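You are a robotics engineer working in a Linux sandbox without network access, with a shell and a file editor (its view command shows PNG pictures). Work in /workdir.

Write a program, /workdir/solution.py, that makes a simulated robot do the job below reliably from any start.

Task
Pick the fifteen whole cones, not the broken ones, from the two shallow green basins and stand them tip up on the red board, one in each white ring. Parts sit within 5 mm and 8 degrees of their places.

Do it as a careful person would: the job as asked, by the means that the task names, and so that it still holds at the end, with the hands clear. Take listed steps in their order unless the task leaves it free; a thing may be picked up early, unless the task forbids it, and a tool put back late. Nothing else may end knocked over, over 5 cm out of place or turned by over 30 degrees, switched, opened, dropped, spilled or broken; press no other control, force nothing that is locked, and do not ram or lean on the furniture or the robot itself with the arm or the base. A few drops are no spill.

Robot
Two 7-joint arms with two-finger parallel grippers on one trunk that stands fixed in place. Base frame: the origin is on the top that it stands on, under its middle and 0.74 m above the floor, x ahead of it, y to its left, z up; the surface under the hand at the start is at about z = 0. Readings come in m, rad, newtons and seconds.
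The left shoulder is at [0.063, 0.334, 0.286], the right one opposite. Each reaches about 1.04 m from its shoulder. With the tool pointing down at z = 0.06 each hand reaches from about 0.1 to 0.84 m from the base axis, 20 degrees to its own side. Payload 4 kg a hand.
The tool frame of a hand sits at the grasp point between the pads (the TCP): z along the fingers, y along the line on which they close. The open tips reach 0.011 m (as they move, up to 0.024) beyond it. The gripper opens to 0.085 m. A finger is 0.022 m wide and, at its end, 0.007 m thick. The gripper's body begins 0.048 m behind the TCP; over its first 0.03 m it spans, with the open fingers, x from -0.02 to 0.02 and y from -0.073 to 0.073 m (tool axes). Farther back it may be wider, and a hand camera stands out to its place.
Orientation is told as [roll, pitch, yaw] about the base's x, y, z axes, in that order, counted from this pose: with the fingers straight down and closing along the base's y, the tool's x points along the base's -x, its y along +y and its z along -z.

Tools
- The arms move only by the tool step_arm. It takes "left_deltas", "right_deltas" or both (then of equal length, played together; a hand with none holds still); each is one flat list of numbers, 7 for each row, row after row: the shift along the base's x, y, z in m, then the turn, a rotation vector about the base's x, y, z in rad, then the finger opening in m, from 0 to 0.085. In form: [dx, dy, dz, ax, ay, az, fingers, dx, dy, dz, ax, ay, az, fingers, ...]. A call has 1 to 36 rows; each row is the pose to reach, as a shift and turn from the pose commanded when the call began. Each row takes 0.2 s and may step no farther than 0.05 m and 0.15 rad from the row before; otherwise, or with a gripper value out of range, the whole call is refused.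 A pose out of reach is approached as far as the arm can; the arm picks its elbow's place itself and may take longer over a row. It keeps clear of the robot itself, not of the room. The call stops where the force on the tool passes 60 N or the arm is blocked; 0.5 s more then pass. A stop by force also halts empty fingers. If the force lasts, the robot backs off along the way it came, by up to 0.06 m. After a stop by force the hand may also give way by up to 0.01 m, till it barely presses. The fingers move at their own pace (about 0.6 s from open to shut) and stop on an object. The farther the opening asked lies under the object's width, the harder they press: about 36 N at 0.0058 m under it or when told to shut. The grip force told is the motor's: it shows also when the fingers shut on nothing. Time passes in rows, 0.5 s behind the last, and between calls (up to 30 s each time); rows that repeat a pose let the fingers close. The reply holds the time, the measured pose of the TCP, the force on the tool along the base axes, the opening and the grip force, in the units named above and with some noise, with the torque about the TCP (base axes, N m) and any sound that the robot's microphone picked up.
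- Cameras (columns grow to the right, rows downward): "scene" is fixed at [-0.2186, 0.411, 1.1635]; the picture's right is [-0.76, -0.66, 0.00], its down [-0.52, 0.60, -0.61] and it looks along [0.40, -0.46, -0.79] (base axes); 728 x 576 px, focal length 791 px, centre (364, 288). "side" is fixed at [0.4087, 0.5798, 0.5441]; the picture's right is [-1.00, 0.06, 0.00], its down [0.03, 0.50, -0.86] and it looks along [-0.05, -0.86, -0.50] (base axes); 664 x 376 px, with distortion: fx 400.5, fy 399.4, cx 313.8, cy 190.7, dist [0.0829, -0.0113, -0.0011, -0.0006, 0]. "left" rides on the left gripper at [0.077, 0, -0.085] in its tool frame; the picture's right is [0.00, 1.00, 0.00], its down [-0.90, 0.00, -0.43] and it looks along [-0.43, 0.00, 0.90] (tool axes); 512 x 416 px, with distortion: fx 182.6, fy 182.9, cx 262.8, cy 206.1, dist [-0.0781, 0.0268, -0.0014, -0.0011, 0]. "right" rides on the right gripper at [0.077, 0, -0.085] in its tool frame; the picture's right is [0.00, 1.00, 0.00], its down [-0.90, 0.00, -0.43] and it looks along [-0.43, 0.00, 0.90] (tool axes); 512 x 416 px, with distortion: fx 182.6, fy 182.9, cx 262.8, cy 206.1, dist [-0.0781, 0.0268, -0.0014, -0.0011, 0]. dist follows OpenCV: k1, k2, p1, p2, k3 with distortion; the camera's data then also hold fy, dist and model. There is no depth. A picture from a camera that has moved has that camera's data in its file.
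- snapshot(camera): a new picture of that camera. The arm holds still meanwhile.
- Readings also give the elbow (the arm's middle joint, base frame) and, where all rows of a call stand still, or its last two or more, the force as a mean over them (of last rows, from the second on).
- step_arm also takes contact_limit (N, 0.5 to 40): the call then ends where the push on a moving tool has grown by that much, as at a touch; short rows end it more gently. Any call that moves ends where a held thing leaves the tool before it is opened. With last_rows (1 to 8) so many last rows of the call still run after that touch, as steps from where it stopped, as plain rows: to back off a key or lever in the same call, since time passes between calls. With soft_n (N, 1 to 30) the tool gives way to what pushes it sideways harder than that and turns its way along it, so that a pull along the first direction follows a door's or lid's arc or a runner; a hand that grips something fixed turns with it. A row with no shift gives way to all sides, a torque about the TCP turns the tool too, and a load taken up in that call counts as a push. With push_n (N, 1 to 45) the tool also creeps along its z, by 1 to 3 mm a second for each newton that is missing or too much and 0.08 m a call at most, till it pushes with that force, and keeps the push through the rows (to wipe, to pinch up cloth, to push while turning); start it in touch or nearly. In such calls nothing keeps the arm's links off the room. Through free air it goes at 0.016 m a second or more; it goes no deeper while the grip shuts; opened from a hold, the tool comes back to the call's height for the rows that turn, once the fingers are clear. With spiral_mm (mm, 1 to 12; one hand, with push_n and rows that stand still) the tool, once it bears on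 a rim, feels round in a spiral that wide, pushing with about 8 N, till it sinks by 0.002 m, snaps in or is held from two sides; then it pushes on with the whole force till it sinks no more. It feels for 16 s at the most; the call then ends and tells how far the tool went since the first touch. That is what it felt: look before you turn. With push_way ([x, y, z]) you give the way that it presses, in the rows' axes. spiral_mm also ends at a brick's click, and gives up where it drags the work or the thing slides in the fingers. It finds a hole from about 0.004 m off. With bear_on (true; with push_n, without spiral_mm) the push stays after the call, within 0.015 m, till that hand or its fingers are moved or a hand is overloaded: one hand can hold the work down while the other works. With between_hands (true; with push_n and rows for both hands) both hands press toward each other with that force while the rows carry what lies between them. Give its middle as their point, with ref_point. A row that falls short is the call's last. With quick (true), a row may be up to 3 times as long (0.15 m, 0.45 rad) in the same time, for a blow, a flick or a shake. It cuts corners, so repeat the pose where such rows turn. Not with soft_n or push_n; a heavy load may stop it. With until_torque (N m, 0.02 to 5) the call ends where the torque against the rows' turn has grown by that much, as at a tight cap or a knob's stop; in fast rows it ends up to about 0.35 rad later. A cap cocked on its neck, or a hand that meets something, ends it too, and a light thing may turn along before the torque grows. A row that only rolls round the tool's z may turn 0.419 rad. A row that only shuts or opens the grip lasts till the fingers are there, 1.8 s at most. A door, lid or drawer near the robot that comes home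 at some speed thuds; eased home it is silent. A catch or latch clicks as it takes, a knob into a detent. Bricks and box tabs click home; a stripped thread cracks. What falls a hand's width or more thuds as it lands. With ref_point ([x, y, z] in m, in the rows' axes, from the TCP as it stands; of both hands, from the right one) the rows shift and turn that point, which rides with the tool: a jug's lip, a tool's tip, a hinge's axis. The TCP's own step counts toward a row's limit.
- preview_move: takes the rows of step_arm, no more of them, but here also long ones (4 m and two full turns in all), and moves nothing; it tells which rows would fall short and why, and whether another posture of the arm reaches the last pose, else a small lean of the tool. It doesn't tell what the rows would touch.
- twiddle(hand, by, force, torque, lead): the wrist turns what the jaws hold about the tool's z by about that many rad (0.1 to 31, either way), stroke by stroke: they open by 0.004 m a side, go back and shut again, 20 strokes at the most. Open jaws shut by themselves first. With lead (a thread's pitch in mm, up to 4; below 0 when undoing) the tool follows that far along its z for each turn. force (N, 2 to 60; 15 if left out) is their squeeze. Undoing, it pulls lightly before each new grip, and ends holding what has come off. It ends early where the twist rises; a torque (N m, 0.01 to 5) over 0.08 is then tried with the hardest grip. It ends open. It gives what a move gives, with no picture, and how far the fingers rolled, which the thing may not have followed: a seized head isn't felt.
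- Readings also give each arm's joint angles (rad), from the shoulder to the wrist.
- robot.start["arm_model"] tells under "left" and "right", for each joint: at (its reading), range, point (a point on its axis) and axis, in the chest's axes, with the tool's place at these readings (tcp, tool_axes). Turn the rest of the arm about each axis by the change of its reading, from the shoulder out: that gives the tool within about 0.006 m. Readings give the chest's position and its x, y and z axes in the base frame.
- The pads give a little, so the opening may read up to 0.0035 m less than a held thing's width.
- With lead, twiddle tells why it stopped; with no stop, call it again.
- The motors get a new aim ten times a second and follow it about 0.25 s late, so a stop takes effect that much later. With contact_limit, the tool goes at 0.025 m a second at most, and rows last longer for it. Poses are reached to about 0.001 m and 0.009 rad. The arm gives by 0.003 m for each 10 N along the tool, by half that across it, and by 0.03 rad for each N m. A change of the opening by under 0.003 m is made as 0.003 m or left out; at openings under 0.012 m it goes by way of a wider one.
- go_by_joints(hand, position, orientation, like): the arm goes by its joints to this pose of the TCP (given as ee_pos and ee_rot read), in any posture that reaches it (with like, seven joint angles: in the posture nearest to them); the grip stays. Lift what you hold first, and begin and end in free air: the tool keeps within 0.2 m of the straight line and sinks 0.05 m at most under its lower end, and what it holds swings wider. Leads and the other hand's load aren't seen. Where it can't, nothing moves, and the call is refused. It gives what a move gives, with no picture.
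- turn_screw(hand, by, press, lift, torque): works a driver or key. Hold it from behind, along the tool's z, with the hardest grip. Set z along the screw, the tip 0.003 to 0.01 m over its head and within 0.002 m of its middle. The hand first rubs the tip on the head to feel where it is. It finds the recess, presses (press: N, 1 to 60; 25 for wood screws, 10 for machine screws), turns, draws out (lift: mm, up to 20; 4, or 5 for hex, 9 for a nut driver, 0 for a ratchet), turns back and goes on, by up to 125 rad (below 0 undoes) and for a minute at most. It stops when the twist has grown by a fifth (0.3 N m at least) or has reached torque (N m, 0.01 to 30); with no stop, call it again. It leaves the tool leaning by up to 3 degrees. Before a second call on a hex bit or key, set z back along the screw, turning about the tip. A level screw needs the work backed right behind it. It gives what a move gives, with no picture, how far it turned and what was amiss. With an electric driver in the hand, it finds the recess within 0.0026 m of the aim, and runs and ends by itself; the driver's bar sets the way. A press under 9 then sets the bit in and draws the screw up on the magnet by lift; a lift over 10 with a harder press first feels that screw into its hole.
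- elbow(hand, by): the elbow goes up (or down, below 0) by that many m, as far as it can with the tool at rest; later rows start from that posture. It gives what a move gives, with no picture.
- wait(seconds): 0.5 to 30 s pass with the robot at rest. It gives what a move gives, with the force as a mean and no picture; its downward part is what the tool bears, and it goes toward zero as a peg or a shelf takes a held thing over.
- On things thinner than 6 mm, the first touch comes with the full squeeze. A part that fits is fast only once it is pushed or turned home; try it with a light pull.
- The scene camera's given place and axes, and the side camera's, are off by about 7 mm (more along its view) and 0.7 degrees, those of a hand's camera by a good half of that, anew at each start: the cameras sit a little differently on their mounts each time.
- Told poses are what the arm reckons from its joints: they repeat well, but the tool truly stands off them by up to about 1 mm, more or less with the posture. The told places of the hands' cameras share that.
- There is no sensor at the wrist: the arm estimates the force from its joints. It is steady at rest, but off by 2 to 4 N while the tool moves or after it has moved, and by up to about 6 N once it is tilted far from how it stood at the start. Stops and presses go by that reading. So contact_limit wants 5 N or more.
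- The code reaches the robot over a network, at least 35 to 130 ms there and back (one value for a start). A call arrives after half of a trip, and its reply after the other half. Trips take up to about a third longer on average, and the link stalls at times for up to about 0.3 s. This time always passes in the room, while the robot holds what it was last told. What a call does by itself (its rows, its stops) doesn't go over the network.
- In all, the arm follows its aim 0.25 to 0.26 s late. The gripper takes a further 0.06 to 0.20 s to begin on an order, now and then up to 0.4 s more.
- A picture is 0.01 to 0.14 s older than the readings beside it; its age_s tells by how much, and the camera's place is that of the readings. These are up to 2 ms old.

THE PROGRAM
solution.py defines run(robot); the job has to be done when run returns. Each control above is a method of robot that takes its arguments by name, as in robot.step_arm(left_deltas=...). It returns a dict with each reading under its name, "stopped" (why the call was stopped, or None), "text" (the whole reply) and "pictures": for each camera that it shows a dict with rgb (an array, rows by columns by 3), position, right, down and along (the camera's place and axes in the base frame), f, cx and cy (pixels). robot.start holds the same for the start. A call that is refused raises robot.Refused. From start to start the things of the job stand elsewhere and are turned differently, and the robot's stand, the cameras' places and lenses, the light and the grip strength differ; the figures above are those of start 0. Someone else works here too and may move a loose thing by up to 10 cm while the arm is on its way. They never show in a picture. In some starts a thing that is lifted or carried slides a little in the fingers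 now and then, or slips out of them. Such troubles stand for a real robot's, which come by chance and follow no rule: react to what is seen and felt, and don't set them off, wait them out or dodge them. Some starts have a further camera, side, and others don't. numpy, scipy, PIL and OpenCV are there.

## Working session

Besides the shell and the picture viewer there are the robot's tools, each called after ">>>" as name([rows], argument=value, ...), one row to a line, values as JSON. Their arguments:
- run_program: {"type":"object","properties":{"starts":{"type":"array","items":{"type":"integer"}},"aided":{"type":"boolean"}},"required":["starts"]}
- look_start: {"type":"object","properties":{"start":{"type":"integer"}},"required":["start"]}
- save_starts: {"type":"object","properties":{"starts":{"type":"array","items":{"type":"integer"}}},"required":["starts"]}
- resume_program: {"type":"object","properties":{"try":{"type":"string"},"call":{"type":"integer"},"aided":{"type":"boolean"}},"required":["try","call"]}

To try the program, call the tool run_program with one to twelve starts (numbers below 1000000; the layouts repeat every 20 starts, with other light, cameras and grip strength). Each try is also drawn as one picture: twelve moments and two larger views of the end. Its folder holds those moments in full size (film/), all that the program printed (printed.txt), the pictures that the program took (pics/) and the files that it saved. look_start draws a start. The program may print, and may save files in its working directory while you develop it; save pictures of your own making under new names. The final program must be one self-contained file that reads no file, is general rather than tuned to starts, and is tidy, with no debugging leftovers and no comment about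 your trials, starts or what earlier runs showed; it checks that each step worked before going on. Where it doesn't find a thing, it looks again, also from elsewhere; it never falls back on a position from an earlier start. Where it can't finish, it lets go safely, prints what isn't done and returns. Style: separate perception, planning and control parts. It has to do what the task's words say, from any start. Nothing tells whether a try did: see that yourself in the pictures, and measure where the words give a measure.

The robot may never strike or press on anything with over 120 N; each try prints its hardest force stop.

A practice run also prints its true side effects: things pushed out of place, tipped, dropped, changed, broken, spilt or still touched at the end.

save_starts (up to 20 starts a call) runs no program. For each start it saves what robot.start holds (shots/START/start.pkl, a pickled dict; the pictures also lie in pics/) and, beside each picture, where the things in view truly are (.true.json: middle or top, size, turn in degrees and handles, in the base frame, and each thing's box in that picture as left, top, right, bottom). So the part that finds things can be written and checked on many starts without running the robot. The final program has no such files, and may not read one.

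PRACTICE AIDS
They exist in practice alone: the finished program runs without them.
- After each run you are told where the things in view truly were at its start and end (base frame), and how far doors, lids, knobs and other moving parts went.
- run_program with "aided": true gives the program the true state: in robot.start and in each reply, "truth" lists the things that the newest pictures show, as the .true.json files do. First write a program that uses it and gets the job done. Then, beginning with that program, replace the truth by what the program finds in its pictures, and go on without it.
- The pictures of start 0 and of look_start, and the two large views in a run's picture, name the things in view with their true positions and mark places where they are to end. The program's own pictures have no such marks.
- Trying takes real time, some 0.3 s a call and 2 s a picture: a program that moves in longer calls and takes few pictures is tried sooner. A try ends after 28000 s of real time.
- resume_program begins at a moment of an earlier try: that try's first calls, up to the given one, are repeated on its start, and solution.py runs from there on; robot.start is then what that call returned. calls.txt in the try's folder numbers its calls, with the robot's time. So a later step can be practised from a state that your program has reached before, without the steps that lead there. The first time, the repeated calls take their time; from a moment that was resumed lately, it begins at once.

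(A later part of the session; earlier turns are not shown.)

View /workdir/dev/sheet.png

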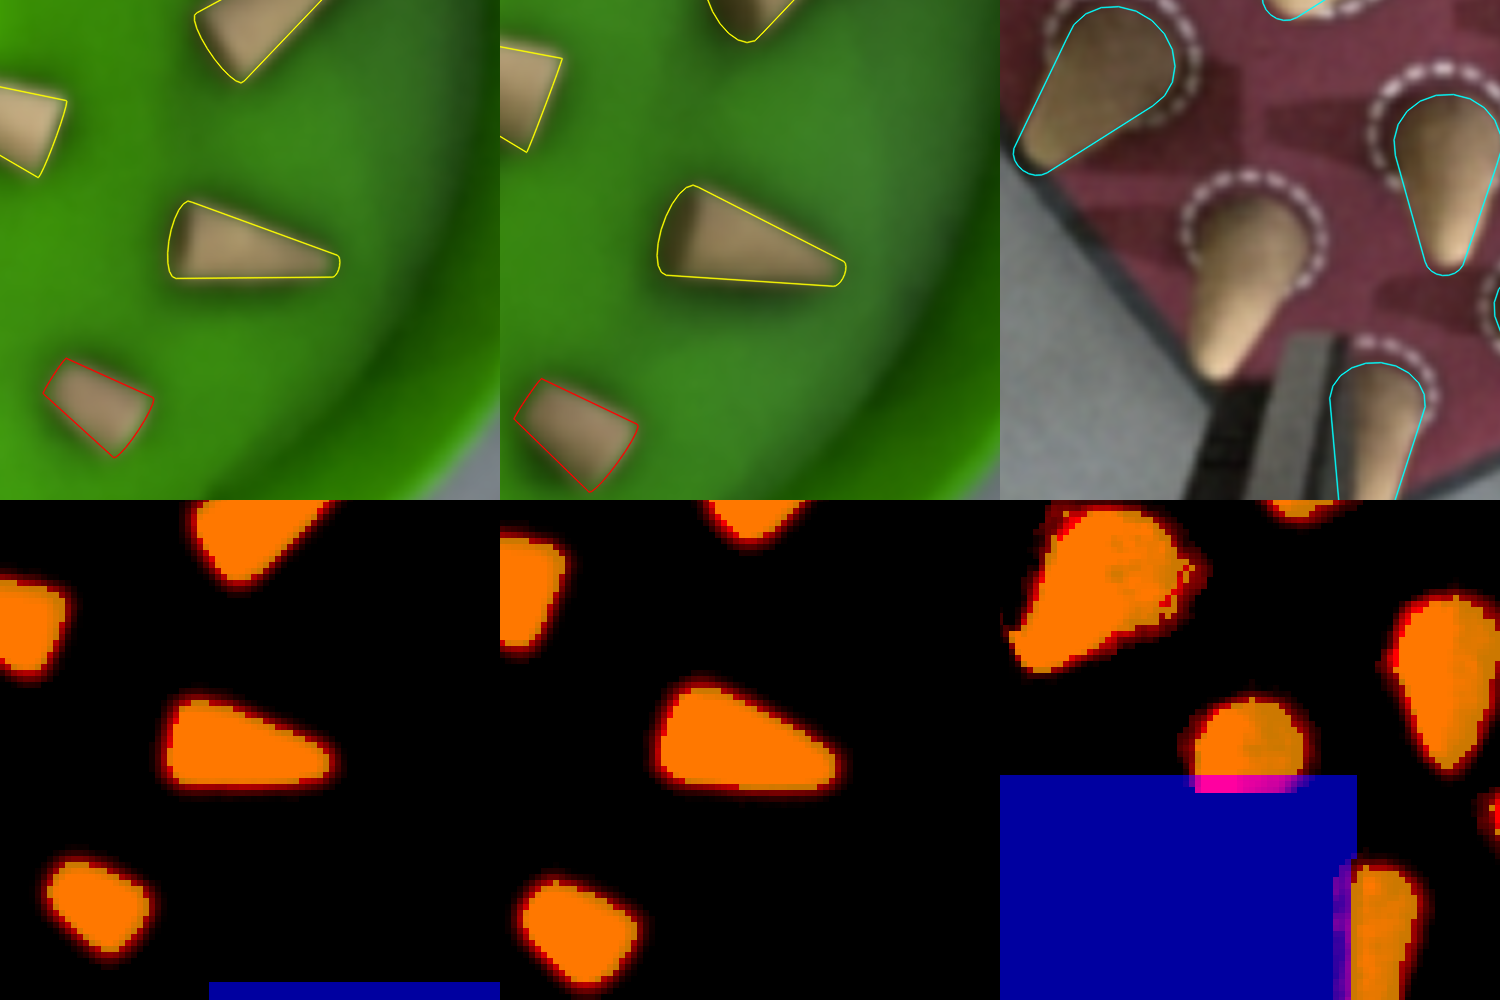

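```bash
cd /workdir; cat dev/build.sh; wc -l dev/parts/*; cat dev/parts/0_head.py
```

```text
#!/bin/bash
cd /workdir/dev/parts
cat [0-8]*.py > /workdir/solution.py
if [ -n "$1" ]; then sed "s/@MODE@/$1/" 9_debug.py >> /workdir/solution.py; fi
python3 -m py_compile /workdir/solution.py && rm -rf /workdir/__pycache__; wc -l /workdir/solution.py
  216 dev/parts/0_head.py
  357 dev/parts/1_see.py
   91 dev/parts/2_kin.py
  325 dev/parts/3_plan.py
  118 dev/parts/4_hand.py
  257 dev/parts/5_job.py
   68 dev/parts/9_debug.py
 1432 total
"""Stand the whole cones from the two basins tip up in the rings of the red board.

A lying cone is gripped with the hand leaning over its tip, swung upright and stood on a free
spot of the table. It is then gripped again from above and set into its ring. A cone that the
leaning hand can't take as it lies is first laid down in a better way. Every step starts from
what the cameras show, and is checked by camera, grip and touch.

A tool pose is [x, y, z, heading, roll, pitch]: the heading is the compass direction of the
hand's camera side, and a positive pitch leans the wrist over that side.
"""
from copy import copy
from dataclasses import dataclass, field, replace
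from functools import lru_cache
from itertools import islice, product

import cv2
import numpy as np
from scipy.optimize import least_squares
from scipy.spatial.transform import Rotation

# =============================================================================================
# The things and the hand (m, rad)
# =============================================================================================

DEG = np.pi / 180
UP = np.array([0.0, 0.0, 1.0])

CONE_COUNT = 15
CONE_LENGTH = 0.042
STUMP_LENGTH = 0.025
CONE_RADIUS = 0.0095
TAPER = 9 * DEG

BOARD_HALF = np.array([0.11, 0.07])
BOARD_TOP = 0.012
RING_RADIUS = 0.0127
RING_GRID = 0.04 * np.array([(i, j) for i in range(-2, 3) for j in range(-1, 2)])

BASIN_RADIUS = 0.1405
BASIN_HEIGHT = 0.043
BASIN_FLOOR = 0.004
BASIN_PROFILE = ([0.119, 0.130], [BASIN_FLOOR, BASIN_HEIGHT])  # radii and heights of the inner wall

LEAFLET_HEIGHT = 0.265
LEAFLET_DEPTH = 0.19
LEAFLET_SLOPE = 2.0

PAD_END = 0.024
PAD_HALF = 0.011
FINGER_TIP = 0.0075
FINGERS_DOWN = np.diag([1.0, -1.0, -1.0])  # tool axes at zero heading, roll and pitch
TOLD_ZERO = np.diag([-1.0, 1.0, -1.0])     # tool axes where the readings say [0, 0, 0]


class Trouble(Exception):
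    """A step didn't go as planned, so the things have to be looked at again."""


def wrap(angle):
    return (angle + np.pi) % (2 * np.pi) - np.pi


def direction(angle):
    return np.stack([np.cos(angle), np.sin(angle)], axis=-1)


def turn(axis, angle):
    """Rotation matrices about one of the base axes (0, 1 or 2)."""
    angle = np.asarray(angle, float)
    i, j = (axis + 1) % 3, (axis + 2) % 3
    matrix = np.zeros(angle.shape + (3, 3))
    matrix[..., axis, axis] = 1
    matrix[..., i, i] = matrix[..., j, j] = np.cos(angle)
    matrix[..., j, i] = np.sin(angle)
    matrix[..., i, j] = -np.sin(angle)
    return matrix


def tool_axes(pose):
    """The tool's x, y and z axes as columns."""
    return turn(2, pose[..., 3]) @ turn(0, pose[..., 4]) @ turn(1, pose[..., 5]) @ FINGERS_DOWN


def tool_pose(position, axes):
    m = axes @ FINGERS_DOWN
    angles = [np.arctan2(-m[..., 0, 1], m[..., 1, 1]), np.arcsin(np.clip(m[..., 2, 1], -1, 1)),
              np.arctan2(-m[..., 2, 0], m[..., 2, 2])]
    return np.concatenate([position, np.stack(angles, axis=-1)], axis=-1)


def raised(pose, by):
    return pose + np.multiply.outer(by, [0, 0, 1, 0, 0, 0])


def at_height(pose, z):
    return raised(pose, z - pose[..., 2])


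def with_height(xy, z):
    return np.concatenate([xy, np.broadcast_to(z, np.shape(xy)[:-1])[..., None]], axis=-1)


def norm(vectors):
    return np.linalg.norm(vectors, axis=-1)


def dot(a, b):
    return (a * b).sum(axis=-1)


def ranked(costs):
    """The indices of the finite costs, lowest first."""
    return np.argsort(costs)[:np.isfinite(costs).sum()]


def grid(low, high, step):
    return np.stack(np.meshgrid(*(np.arange(a, b, step) for a, b in zip(low, high)), indexing="ij"), -1)


@dataclass(eq=False)
class Cone:
    """A cone at rest. The spot is under the middle of its base; a lying one points along its yaw."""
    spot: np.ndarray
    floor: float
    standing: bool
    yaw: float = 0.0
    whole: bool = True

    @property
    def length(self):
        return CONE_LENGTH if self.whole else STUMP_LENGTH

    @property
    def axes(self):
        """The cone's own axes as columns; the first runs from its base to its tip."""
        return turn(2, self.yaw) @ turn(1, -np.pi / 2 if self.standing else TAPER)

    @property
    def base(self):
        return with_height(self.spot, self.floor + (0 if self.standing else CONE_RADIUS * np.cos(TAPER)))

    @property
    def middle(self):
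        return self.base + self.axes[..., 0] * self.length / 2

    def hull(self):
        return self.base + cone_hull(self.length) @ self.axes.T


def cone_radius(along):
    return CONE_RADIUS - along * np.tan(TAPER)


def cone_hull(length):
    """Points on the two rims of a cone, in its own axes."""
    circle = direction(np.arange(20) * np.pi / 10)
    return np.vstack([np.column_stack([np.full(20, s), cone_radius(s) * circle]) for s in (0, length)])


@dataclass
class Board:
    centre: np.ndarray
    yaw: float

    def place(self, local):
        return self.centre + local @ turn(2, self.yaw)[:2, :2].T

    def local(self, xy):
        return (xy - self.centre) @ turn(2, self.yaw)[:2, :2]

    def along_rows(self, xy):
        """How far along a row of rings, and how far toward the back row, these places are."""
        return (self.local(xy) * [1, -np.sign(np.sin(self.yaw))]).T

    def corners(self, margin=0.0):
        return self.place((BOARD_HALF + margin) * [(1, 1), (-1, 1), (-1, -1), (1, -1)])

    def covers(self, xy, margin=0.0):
        return (np.abs(self.local(xy)) < BOARD_HALF + margin).all(axis=-1)

    @property
    def rings(self):
        return self.place(RING_GRID)


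@dataclass
class World:
    """What is known of the table. Until they are seen, the leaflet and the side wall are taken as near."""
    board: Board = None
    basins: list = field(default_factory=list)
    cones: list = field(default_factory=list)
    leaflet: float = 0.45  # x of its foot
    wall: float = -0.5     # y up to which the room is known to be free on the right

    def basin_at(self, xy):
        return next((basin for basin in self.basins if norm(xy - basin) < BASIN_RADIUS), None)

    def floor_at(self, xy):
        if self.basin_at(xy) is not None:
            return BASIN_FLOOR
        return BOARD_TOP if self.board.covers(xy) else 0.0

    @property
    def span(self):
        """The stretch of y that belongs to this job."""
        middles = [basin[1] for basin in self.basins] + [self.board.centre[1]]
        return min(middles) - BASIN_RADIUS - 0.05, max(middles) + BASIN_RADIUS + 0.04

    def in_job_area(self, xy):
        x, y = xy[..., 0], xy[..., 1]
        inside = (x > 0.05) & (x < self.leaflet - 0.005) & (y > self.span[0]) & (y < self.span[1])
        return np.any([inside] + [norm(xy - basin) < BASIN_RADIUS for basin in self.basins], axis=0)

    def ring_miss(self, cone):
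        """How far a cone stands from the middle of the nearest ring."""
        return norm(self.board.rings - cone.spot).min() if cone.standing else np.inf
```

```bash
cd /workdir; cat dev/parts/1_see.py
```

```text
# =============================================================================================
# Perception: the board, the basins, the leaflet and the cones in the hand cameras' pictures
# =============================================================================================

EDGE_BLUR = 2.5  # px
CONE_HUE = np.array([0.06, 0.085])


def told_mount(picture, pose):
    """The camera's turn (a rotation vector) and place in the tool's frame, as the picture tells them."""
    tool = tool_axes(pose)
    axes = np.array([picture[key] for key in ("right", "down", "along")]) @ tool
    return np.r_[Rotation.from_matrix(axes).as_rotvec(), (picture["position"] - pose[:3]) @ tool]


class View:
    """One picture of a hand camera, placed by the tool's pose and with the colour cast taken out."""

    def __init__(self, picture, pose, opening, mount, grey, load=None):
        self.tcp, self.tool = pose[:3], tool_axes(pose)
        self.focal = np.array([picture["f"], picture.get("fy", picture["f"])])
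        self.centre = np.array([picture["cx"], picture["cy"]])
        self.dist = np.array(picture.get("dist", np.zeros(5)))
        self.remount(mount)
        self.open = self.clear_of_fingers(picture["rgb"].shape[:2], opening)
        if load is not None:
            self.open &= ~grown(self.outline(self.tcp + load @ self.tool.T), 14)
        self.raw = cv2.GaussianBlur(picture["rgb"].astype(np.float32), (0, 0), 0.6)
        self.grey = commonest_grey(self.raw[self.open]) if grey is None else grey
        self.rgb = self.raw / np.maximum(self.grey, 1).astype(np.float32)
        self.light = self.rgb.mean(axis=2)
        self.hue = -np.diff(self.rgb, axis=2) / (3 * self.light[..., None] + 0.1)
        warm, yellow = np.moveaxis(self.hue, 2, 0)
        self.green = (warm < -0.1) & (yellow > 0.08)
        self.red = (warm > 0.12) & (yellow < 0.015)
        self.tan = (np.abs(warm - 0.03) < 0.11) & (yellow > 0.045) & (yellow + 1.5 * warm > 0.09)
        self.tan &= (self.light > 0.2) & self.open

    def remount(self, mount):
        self.axes = Rotation.from_rotvec(mount[:3]).as_matrix() @ self.tool.T
        self.position = self.tcp + self.tool @ mount[3:]

    def clear_of_fingers(self, shape, opening):
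        """Mask of what lies ahead of the fingertips or between the pads."""
        half = opening / 2 - 0.001
        corners = np.array([(PAD_HALF, -half, PAD_END), (PAD_HALF, half, PAD_END),
                            (-PAD_HALF, half, 0), (-PAD_HALF, -half, 0)])
        gap = self.project(self.tcp + corners @ self.tool.T).round().astype(np.int32)
        gap[:2, 1] -= 8
        mask = np.zeros(shape, np.uint8)
        mask[:gap[:2, 1].min() + 1] = 1
        return cv2.fillConvexPoly(mask, gap, 1) > 0

    def outline(self, points):
        """Mask of the convex body with these points."""
        corners = cv2.convexHull(self.project(points).round().astype(np.int32))
        return cv2.fillConvexPoly(np.zeros(self.open.shape, np.uint8), corners, 1) > 0

    def distorted(self, flat):
        k1, k2, p1, p2, k3 = self.dist
        x, y = flat[..., 0], flat[..., 1]
        r2 = np.minimum(x * x + y * y, 3.5)
        skew = np.stack([2 * p1 * x * y + p2 * (r2 + 2 * x * x), p1 * (r2 + 2 * y * y) + 2 * p2 * x * y], -1)
        return flat * (1 + r2 * (k1 + r2 * (k2 + r2 * k3)))[..., None] + skew

    def project(self, points):
        seen = (points - self.position) @ self.axes.T
        flat = np.clip(seen[..., :2] / np.maximum(seen[..., 2:], 1e-3), -4, 4)
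        return self.distorted(flat) * self.focal + self.centre

    def on_plane(self, pixels, z):
        """Where the rays through these pixels meet the level plane at height z."""
        wanted = flat = (pixels - self.centre) / self.focal
        for _ in range(6):
            flat = flat + wanted - self.distorted(flat)
        rays = with_height(flat, 1.0) @ self.axes
        return self.position[:2] + rays[..., :2] * (z - self.position[2]) / np.minimum(rays[..., 2:], -1e-3)

    def sample(self, image, points):
        """The image's values at points of the room; zero where they are out of the picture."""
        pixels = self.project(points).astype(np.float32).reshape(len(points), -1, 2)
        values = cv2.remap(image.astype(np.float32), pixels, None, cv2.INTER_LINEAR)
        return values.reshape(points.shape[:-1] + image.shape[2:])

    def shows(self, points):
        return self.sample(self.open, points) > 0.9

    def tan_share(self):
        """How much of each pixel has the cones' colour rather than that of its surroundings."""
        near = grown(self.tan, 3)
        plain = (~near & self.open).astype(np.float32)[..., None]
        around = cv2.GaussianBlur(np.dstack([self.hue * plain, plain]), (0, 0), 3)
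        ground = around[..., :2] / (around[..., 2:] + 1e-9)
        contrast = CONE_HUE - ground
        paling = ground / np.sqrt(dot(ground, ground) + 0.05 ** 2)[..., None]  # as white marks and gloss do
        telling = contrast - paling * dot(contrast, paling)[..., None]
        share = dot(self.hue - ground, telling) / (dot(contrast, telling) + 1e-4)
        return np.clip(np.where(self.tan, np.maximum(share, 0.8), share), 0, 1) * near


def commonest_grey(colours):
    pale = np.ptp(colours, axis=1) < 0.35 * colours.mean(axis=1)
    return np.median(colours[pale] if pale.any() else colours, axis=0)


def grown(mask, by):
    disc = cv2.getStructuringElement(cv2.MORPH_ELLIPSE, (2 * by + 1,) * 2)
    return cv2.dilate(mask.astype(np.uint8), disc) > 0


def pixels_of(mask):
    return np.argwhere(mask)[:, ::-1].astype(float)


class RingMarks:
    """The pixels of the white dashes on the board, each with the ring that it is nearest to."""

    def __init__(self, view, board):
        ridge = cv2.morphologyEx(view.rgb[..., 1], cv2.MORPH_TOPHAT, np.ones((7, 7), np.uint8))
        contrast = ridge / (view.rgb[..., 1] - ridge + 0.1)
        marks = (contrast > 0.35) & grown(view.red, 2) & ~grown(view.tan, 4) & view.open
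        marks[marks] = board.covers(view.on_plane(pixels_of(marks), BOARD_TOP), -0.008)
        self.view, self.pixels, self.weights = view, pixels_of(marks), np.minimum(contrast[marks], 1.0)
        local = board.local(view.on_plane(self.pixels, BOARD_TOP))
        self.rings = RING_GRID[norm(local[:, None] - RING_GRID).argmin(axis=1)]

    def misses(self, board):
        return norm(self.view.on_plane(self.pixels, BOARD_TOP) - board.place(self.rings)) - RING_RADIUS


def fit_rings(all_marks, board, mount=()):
    """The board's pose that suits the marks best. If a mount is given, the camera's is fitted too."""
    def misses(values):
        for marks in all_marks if len(mount) else ():
            marks.view.remount(values[3:])
        parts = [marks.weights * marks.misses(Board(values[:2], values[2])) for marks in all_marks]
        return 1000 * np.concatenate(parts + [(values - first) / 20])

    first = np.r_[board.centre, board.yaw, mount]
    values = least_squares(misses, first, loss="soft_l1", x_scale=0.01).x
    misses(values)
    return Board(values[:2], values[2]), values[3:]


def fit_board(views, board):
    for _ in range(2):
        board, _ = fit_rings([RingMarks(view, board) for view in views], board)
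    return board


def board_agrees(view, board):
    """Whether the rings and the red of the board are where this pose of it puts them."""
    misses = RingMarks(view, board).misses(board)
    if len(misses) < 40 or np.mean(np.abs(misses) < 0.0035) < 0.75:
        return False
    xy = board.place(grid(-BOARD_HALF - 0.03, BOARD_HALF + 0.03, 0.003))
    points = with_height(xy, BOARD_TOP)
    red = view.sample(view.red, points) > 0.5
    bare = view.shows(points) & (view.sample(grown(view.tan, 4), points) < 0.5)
    plain = board.covers(xy, -0.012) & (np.abs(norm(xy[..., None, :] - board.rings) - RING_RADIUS) > 0.005).all(axis=-1)
    astray = (red & ~board.covers(xy, 0.005)) | (~red & plain)
    return np.sum(astray & bare) < 0.06 * np.sum(red & bare)


def find_board(view):
    """The red board that this picture shows whole, or None."""
    xy = grid(view.position[:2] - 0.6, view.position[:2] + 0.6, 0.003)
    red = view.sample(grown(view.red, 1) & view.open, with_height(xy, BOARD_TOP)) > 0.5
    count, labels, stats, _ = cv2.connectedComponentsWithStats(red.astype(np.uint8))
    for label in [i for i in range(1, count) if stats[i, cv2.CC_STAT_AREA] > 1000]:
        centre, sides, angle = cv2.minAreaRect(xy[labels == label].astype(np.float32))
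        if np.abs(np.sort(sides)[::-1] - 2 * BOARD_HALF).max() < 0.03:
            board = fit_board([view], Board(np.array(centre), (angle + 90 * (sides[1] > sides[0])) * DEG))
            if board_agrees(view, board):
                return board
    return None


def fit_mount(views, mount):
    """The board's pose and the camera's mount from pictures of the whole board, or None if they disagree."""
    pairs = [(view, board) for view in views if (board := find_board(view))]
    if len(pairs) < 3:
        return None
    first = pairs[0][1]
    marks = [RingMarks(view, replace(board, yaw=first.yaw + wrap(2 * (board.yaw - first.yaw)) / 2)) for view, board in pairs]
    board, mount = fit_rings(marks, first, mount)
    agreed = all(norm(fit_board([view], board).centre - board.centre) < 0.0015 for view, _ in pairs)
    return (board, mount) if agreed else None


def table_grey(view, board):
    xy = grid(board.centre - 0.16, board.centre + 0.16, 0.005)
    points = with_height(xy[board.covers(xy, 0.05) & ~board.covers(xy, 0.015)], 0.0)
    bare = view.shows(points) & (view.sample(view.green | view.red, points) < 0.1)
    return np.median(view.sample(view.raw, points)[bare], axis=0)


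def find_basins(view):
    """The centres of the green basins of which this picture shows a good part of the rim."""
    green = cv2.morphologyEx((view.green & view.open).astype(np.uint8), cv2.MORPH_OPEN, np.ones((3, 3)))
    inner = cv2.erode(view.open.astype(np.uint8), np.ones((7, 7)), borderValue=0) > 0
    basins = []
    for contour in cv2.findContours(green, cv2.RETR_EXTERNAL, cv2.CHAIN_APPROX_NONE)[0]:
        pixels = contour[inner[contour[:, 0, 1], contour[:, 0, 0]], 0]
        if len(pixels) < 80:
            continue
        rim = view.on_plane(pixels.astype(float), BASIN_HEIGHT)
        middle = view.on_plane(contour[:, 0].mean(axis=0), BASIN_HEIGHT)
        trials = grid(middle - 0.14, middle + 0.14, 0.007).reshape(-1, 2)
        votes = (np.abs(norm(rim[::3] - trials[:, None]) - BASIN_RADIUS) < 0.005).sum(axis=1)
        fit = least_squares(lambda centre: norm(rim - centre) - BASIN_RADIUS, trials[votes.argmax()],
                            loss="cauchy", f_scale=0.002)
        arc = (rim - fit.x)[np.abs(fit.fun) < 0.004]
        if len(np.unique(np.floor(np.arctan2(*arc.T) / (10 * DEG)))) >= 13:
            basins.append(fit.x)
    return basins


def find_leaflet(views, board):
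    """The x of the leaflet's foot behind the board: the first straight step from table to white
    paper that all the pictures show in the same place. Without one it is taken to be near."""
    edge = board.corners()[:, 0].max()
    xy = grid((edge + 0.02, -0.08), (edge + 0.32, 0.081), 0.002)
    feet = []
    for skew in np.linspace(-0.16, 0.16, 9):
        points = with_height(xy @ [[1, 0], [skew, 1]] + (0, board.centre[1]), 0.0)
        steps = []
        for view in views:
            light, seen = view.sample(view.light, points), view.shows(points)
            steps.append((light[5:] > 1.2 * light[:-5]) & seen[5:] & seen[:-5])
        rows = np.flatnonzero(np.all(steps, axis=0).mean(axis=1) > 0.7)
        if len(rows):
            feet.append(xy[rows[0] + 3, 0, 0])
    return min(feet) - 0.015 if feet else edge + 0.09


class Silhouettes:
    """Explains the cone-coloured parts of one or more pictures by the outlines of cones."""

    def __init__(self, views, world):
        self.views, self.world = views, world
        self.tan = [view.tan_share() for view in views]
        self.usable = [view.open & ~self.board_sides(view) for view in views]
        self.cones = []

    def board_sides(self, view):
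        """Mask of the board's wooden sides, which have much the colour of the cones."""
        mask = np.zeros(view.open.shape, np.uint8)
        corners = self.world.board.corners()
        for a, b in zip(corners, np.roll(corners, -1, axis=0)):
            if (view.position[:2] - a) @ ((a + b) / 2 - self.world.board.centre) > 0:
                edge = np.linspace(a, b, 12)
                side = np.vstack([with_height(edge, 0.0), with_height(edge[::-1], BOARD_TOP)])
                cv2.fillPoly(mask, [view.project(side).round().astype(np.int32)], 1)
        return grown(mask, 2)

    @staticmethod
    def cover(view, cone, pixels):
        points = view.project(cone.hull())
        outline = points[cv2.convexHull(points.astype(np.float32), returnPoints=False)[:, 0]]
        edges = np.roll(outline, -1, axis=0) - outline
        normals = edges[:, ::-1] * [1, -1] / (norm(edges)[:, None] + 1e-9)
        outside = (pixels @ normals.T - (outline * normals).sum(axis=1)).max(axis=1)
        return np.clip(0.5 - outside / EDGE_BLUR, 0, 1)

    def patches(self, cones):
        """For each picture: the pixels around these cones, their colour, and what others explain."""
        points = np.vstack([cone.hull() for cone in cones])
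        for view, tan, usable in zip(self.views, self.tan, self.usable):
            pixels = pixels_of(grown(view.outline(points), 6) & usable)
            for basin in self.world.basins:
                across = norm(view.on_plane(pixels, BASIN_HEIGHT) - basin)
                if norm(cones[0].spot - basin) < BASIN_RADIUS:
                    pixels = pixels[across < BASIN_PROFILE[0][1]]
                elif not cones[0].standing:
                    pixels = pixels[across > BASIN_RADIUS]
            taken = np.zeros(len(pixels))
            for other in self.cones:
                if norm(other.spot - cones[0].spot) < 0.12:
                    taken = np.maximum(taken, self.cover(view, other, pixels))
            yield view, pixels, tan[tuple(pixels.astype(int).T[::-1])], taken

    def misfit(self, cone, patches):
        return np.concatenate([np.maximum(self.cover(view, cone, pixels), taken) - tan
                               for view, pixels, tan, taken in patches])

    def gain(self, cone, patches):
        """How much better the pictures are explained with the cone, in pixels."""
        return sum(np.sum((taken - tan) ** 2) for _, _, tan, taken in patches) - np.sum(self.misfit(cone, patches) ** 2)

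    def refined(self, cone, patches):
        def moved(change):
            yaw = cone.yaw + change[2] * 0.05 * (not cone.standing)
            swing = (direction(cone.yaw) - direction(yaw)) * cone.length / 3
            return replace(cone, spot=cone.spot + change[:2] / 1000 + swing, yaw=yaw)

        fit = least_squares(lambda values: np.r_[self.misfit(moved(values - 10), patches), 0.05 * (values - 10)],
                            np.full(3, 10.0), diff_step=0.01, xtol=2e-3, max_nfev=15)
        return moved(fit.x - 10)

    def convincing(self, cone):
        """Whether most of the cone is in the pictures, and has the cones' colour there."""
        patches = list(self.patches([cone]))
        own = [self.cover(view, cone, pixels) * (1 - taken) for view, pixels, _, taken in patches]
        areas = [cv2.contourArea(cv2.convexHull(view.project(cone.hull()).astype(np.float32))) for view in self.views]
        seen = max(part.sum() / (area + 1) for part, area in zip(own, areas))
        return seen > 0.6 and self.gain(cone, patches) > 0.45 * sum(np.sum(part ** 2) for part in own)

    def guesses(self, view, pixel):
        """Cones of each kind, lying in all directions or standing, whose thick end is at this pixel."""
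        floor = self.world.floor_at(view.on_plane(pixel, 0.014))
        xy = view.on_plane(pixel, floor + 0.008)
        lying = [[Cone(xy - 0.009 * direction(yaw), floor, False, yaw, whole) for yaw in np.arange(12) * 30 * DEG]
                 for whole in (True, False)]
        return lying + [[Cone(view.on_plane(pixel, floor + z), floor, True) for z in (0.0, 0.008, 0.016)]]

    def best_of(self, kinds):
        patches = list(self.patches([cone for kind in kinds for cone in kind]))
        starts = [cone for kind in kinds for cone in sorted(kind, key=lambda c: -self.gain(c, patches))[:2]]
        return max((self.refined(cone, patches) for cone in starts), key=lambda cone: self.gain(cone, patches))

    def confirm(self, expected):
        """Refits the expected cones. Returns for each what was found in its place, or None."""
        found = {}
        self.cones = list(expected)
        for cone in expected:
            self.cones.remove(cone)
            fitted = self.refined(cone, list(self.patches([cone])))
            found[cone] = fitted if self.convincing(fitted) else None
            self.cones.append(found[cone] or cone)
        self.cones = [cone for cone in found.values() if cone]
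        return found

    def discover(self, wanted):
        """Finds cones for the blobs that are still unexplained, where wanted(xy) holds."""
        known = len(self.cones)
        for view, tan, usable in zip(self.views, self.tan, self.usable):
            blobs = (tan > 0.5) & usable
            everywhere = pixels_of(blobs)
            blobs[blobs] = wanted(view.on_plane(everywhere, 0.014))
            unexplained = blobs.astype(np.uint8)
            for cone in self.cones:
                unexplained[view.outline(cone.hull())] = 0
            while True:
                _, thickness, _, pixel = cv2.minMaxLoc(cv2.distanceTransform(unexplained, cv2.DIST_L2, 5))
                pixel = np.array(pixel, float)
                depth = (with_height(view.on_plane(pixel, 0.014), 0.014) - view.position) @ view.axes[2]
                if thickness < 2.5:
                    break
                if thickness * depth / view.focal[0] > 0.0045:
                    cone = self.best_of(self.guesses(view, pixel))
                    if self.convincing(cone):
                        self.cones.append(cone)
                        unexplained[view.outline(cone.hull())] = 0
                cv2.circle(unexplained, tuple(int(v) for v in pixel), int(thickness) + 1, 0, -1)
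        return self.cones[known:]
```

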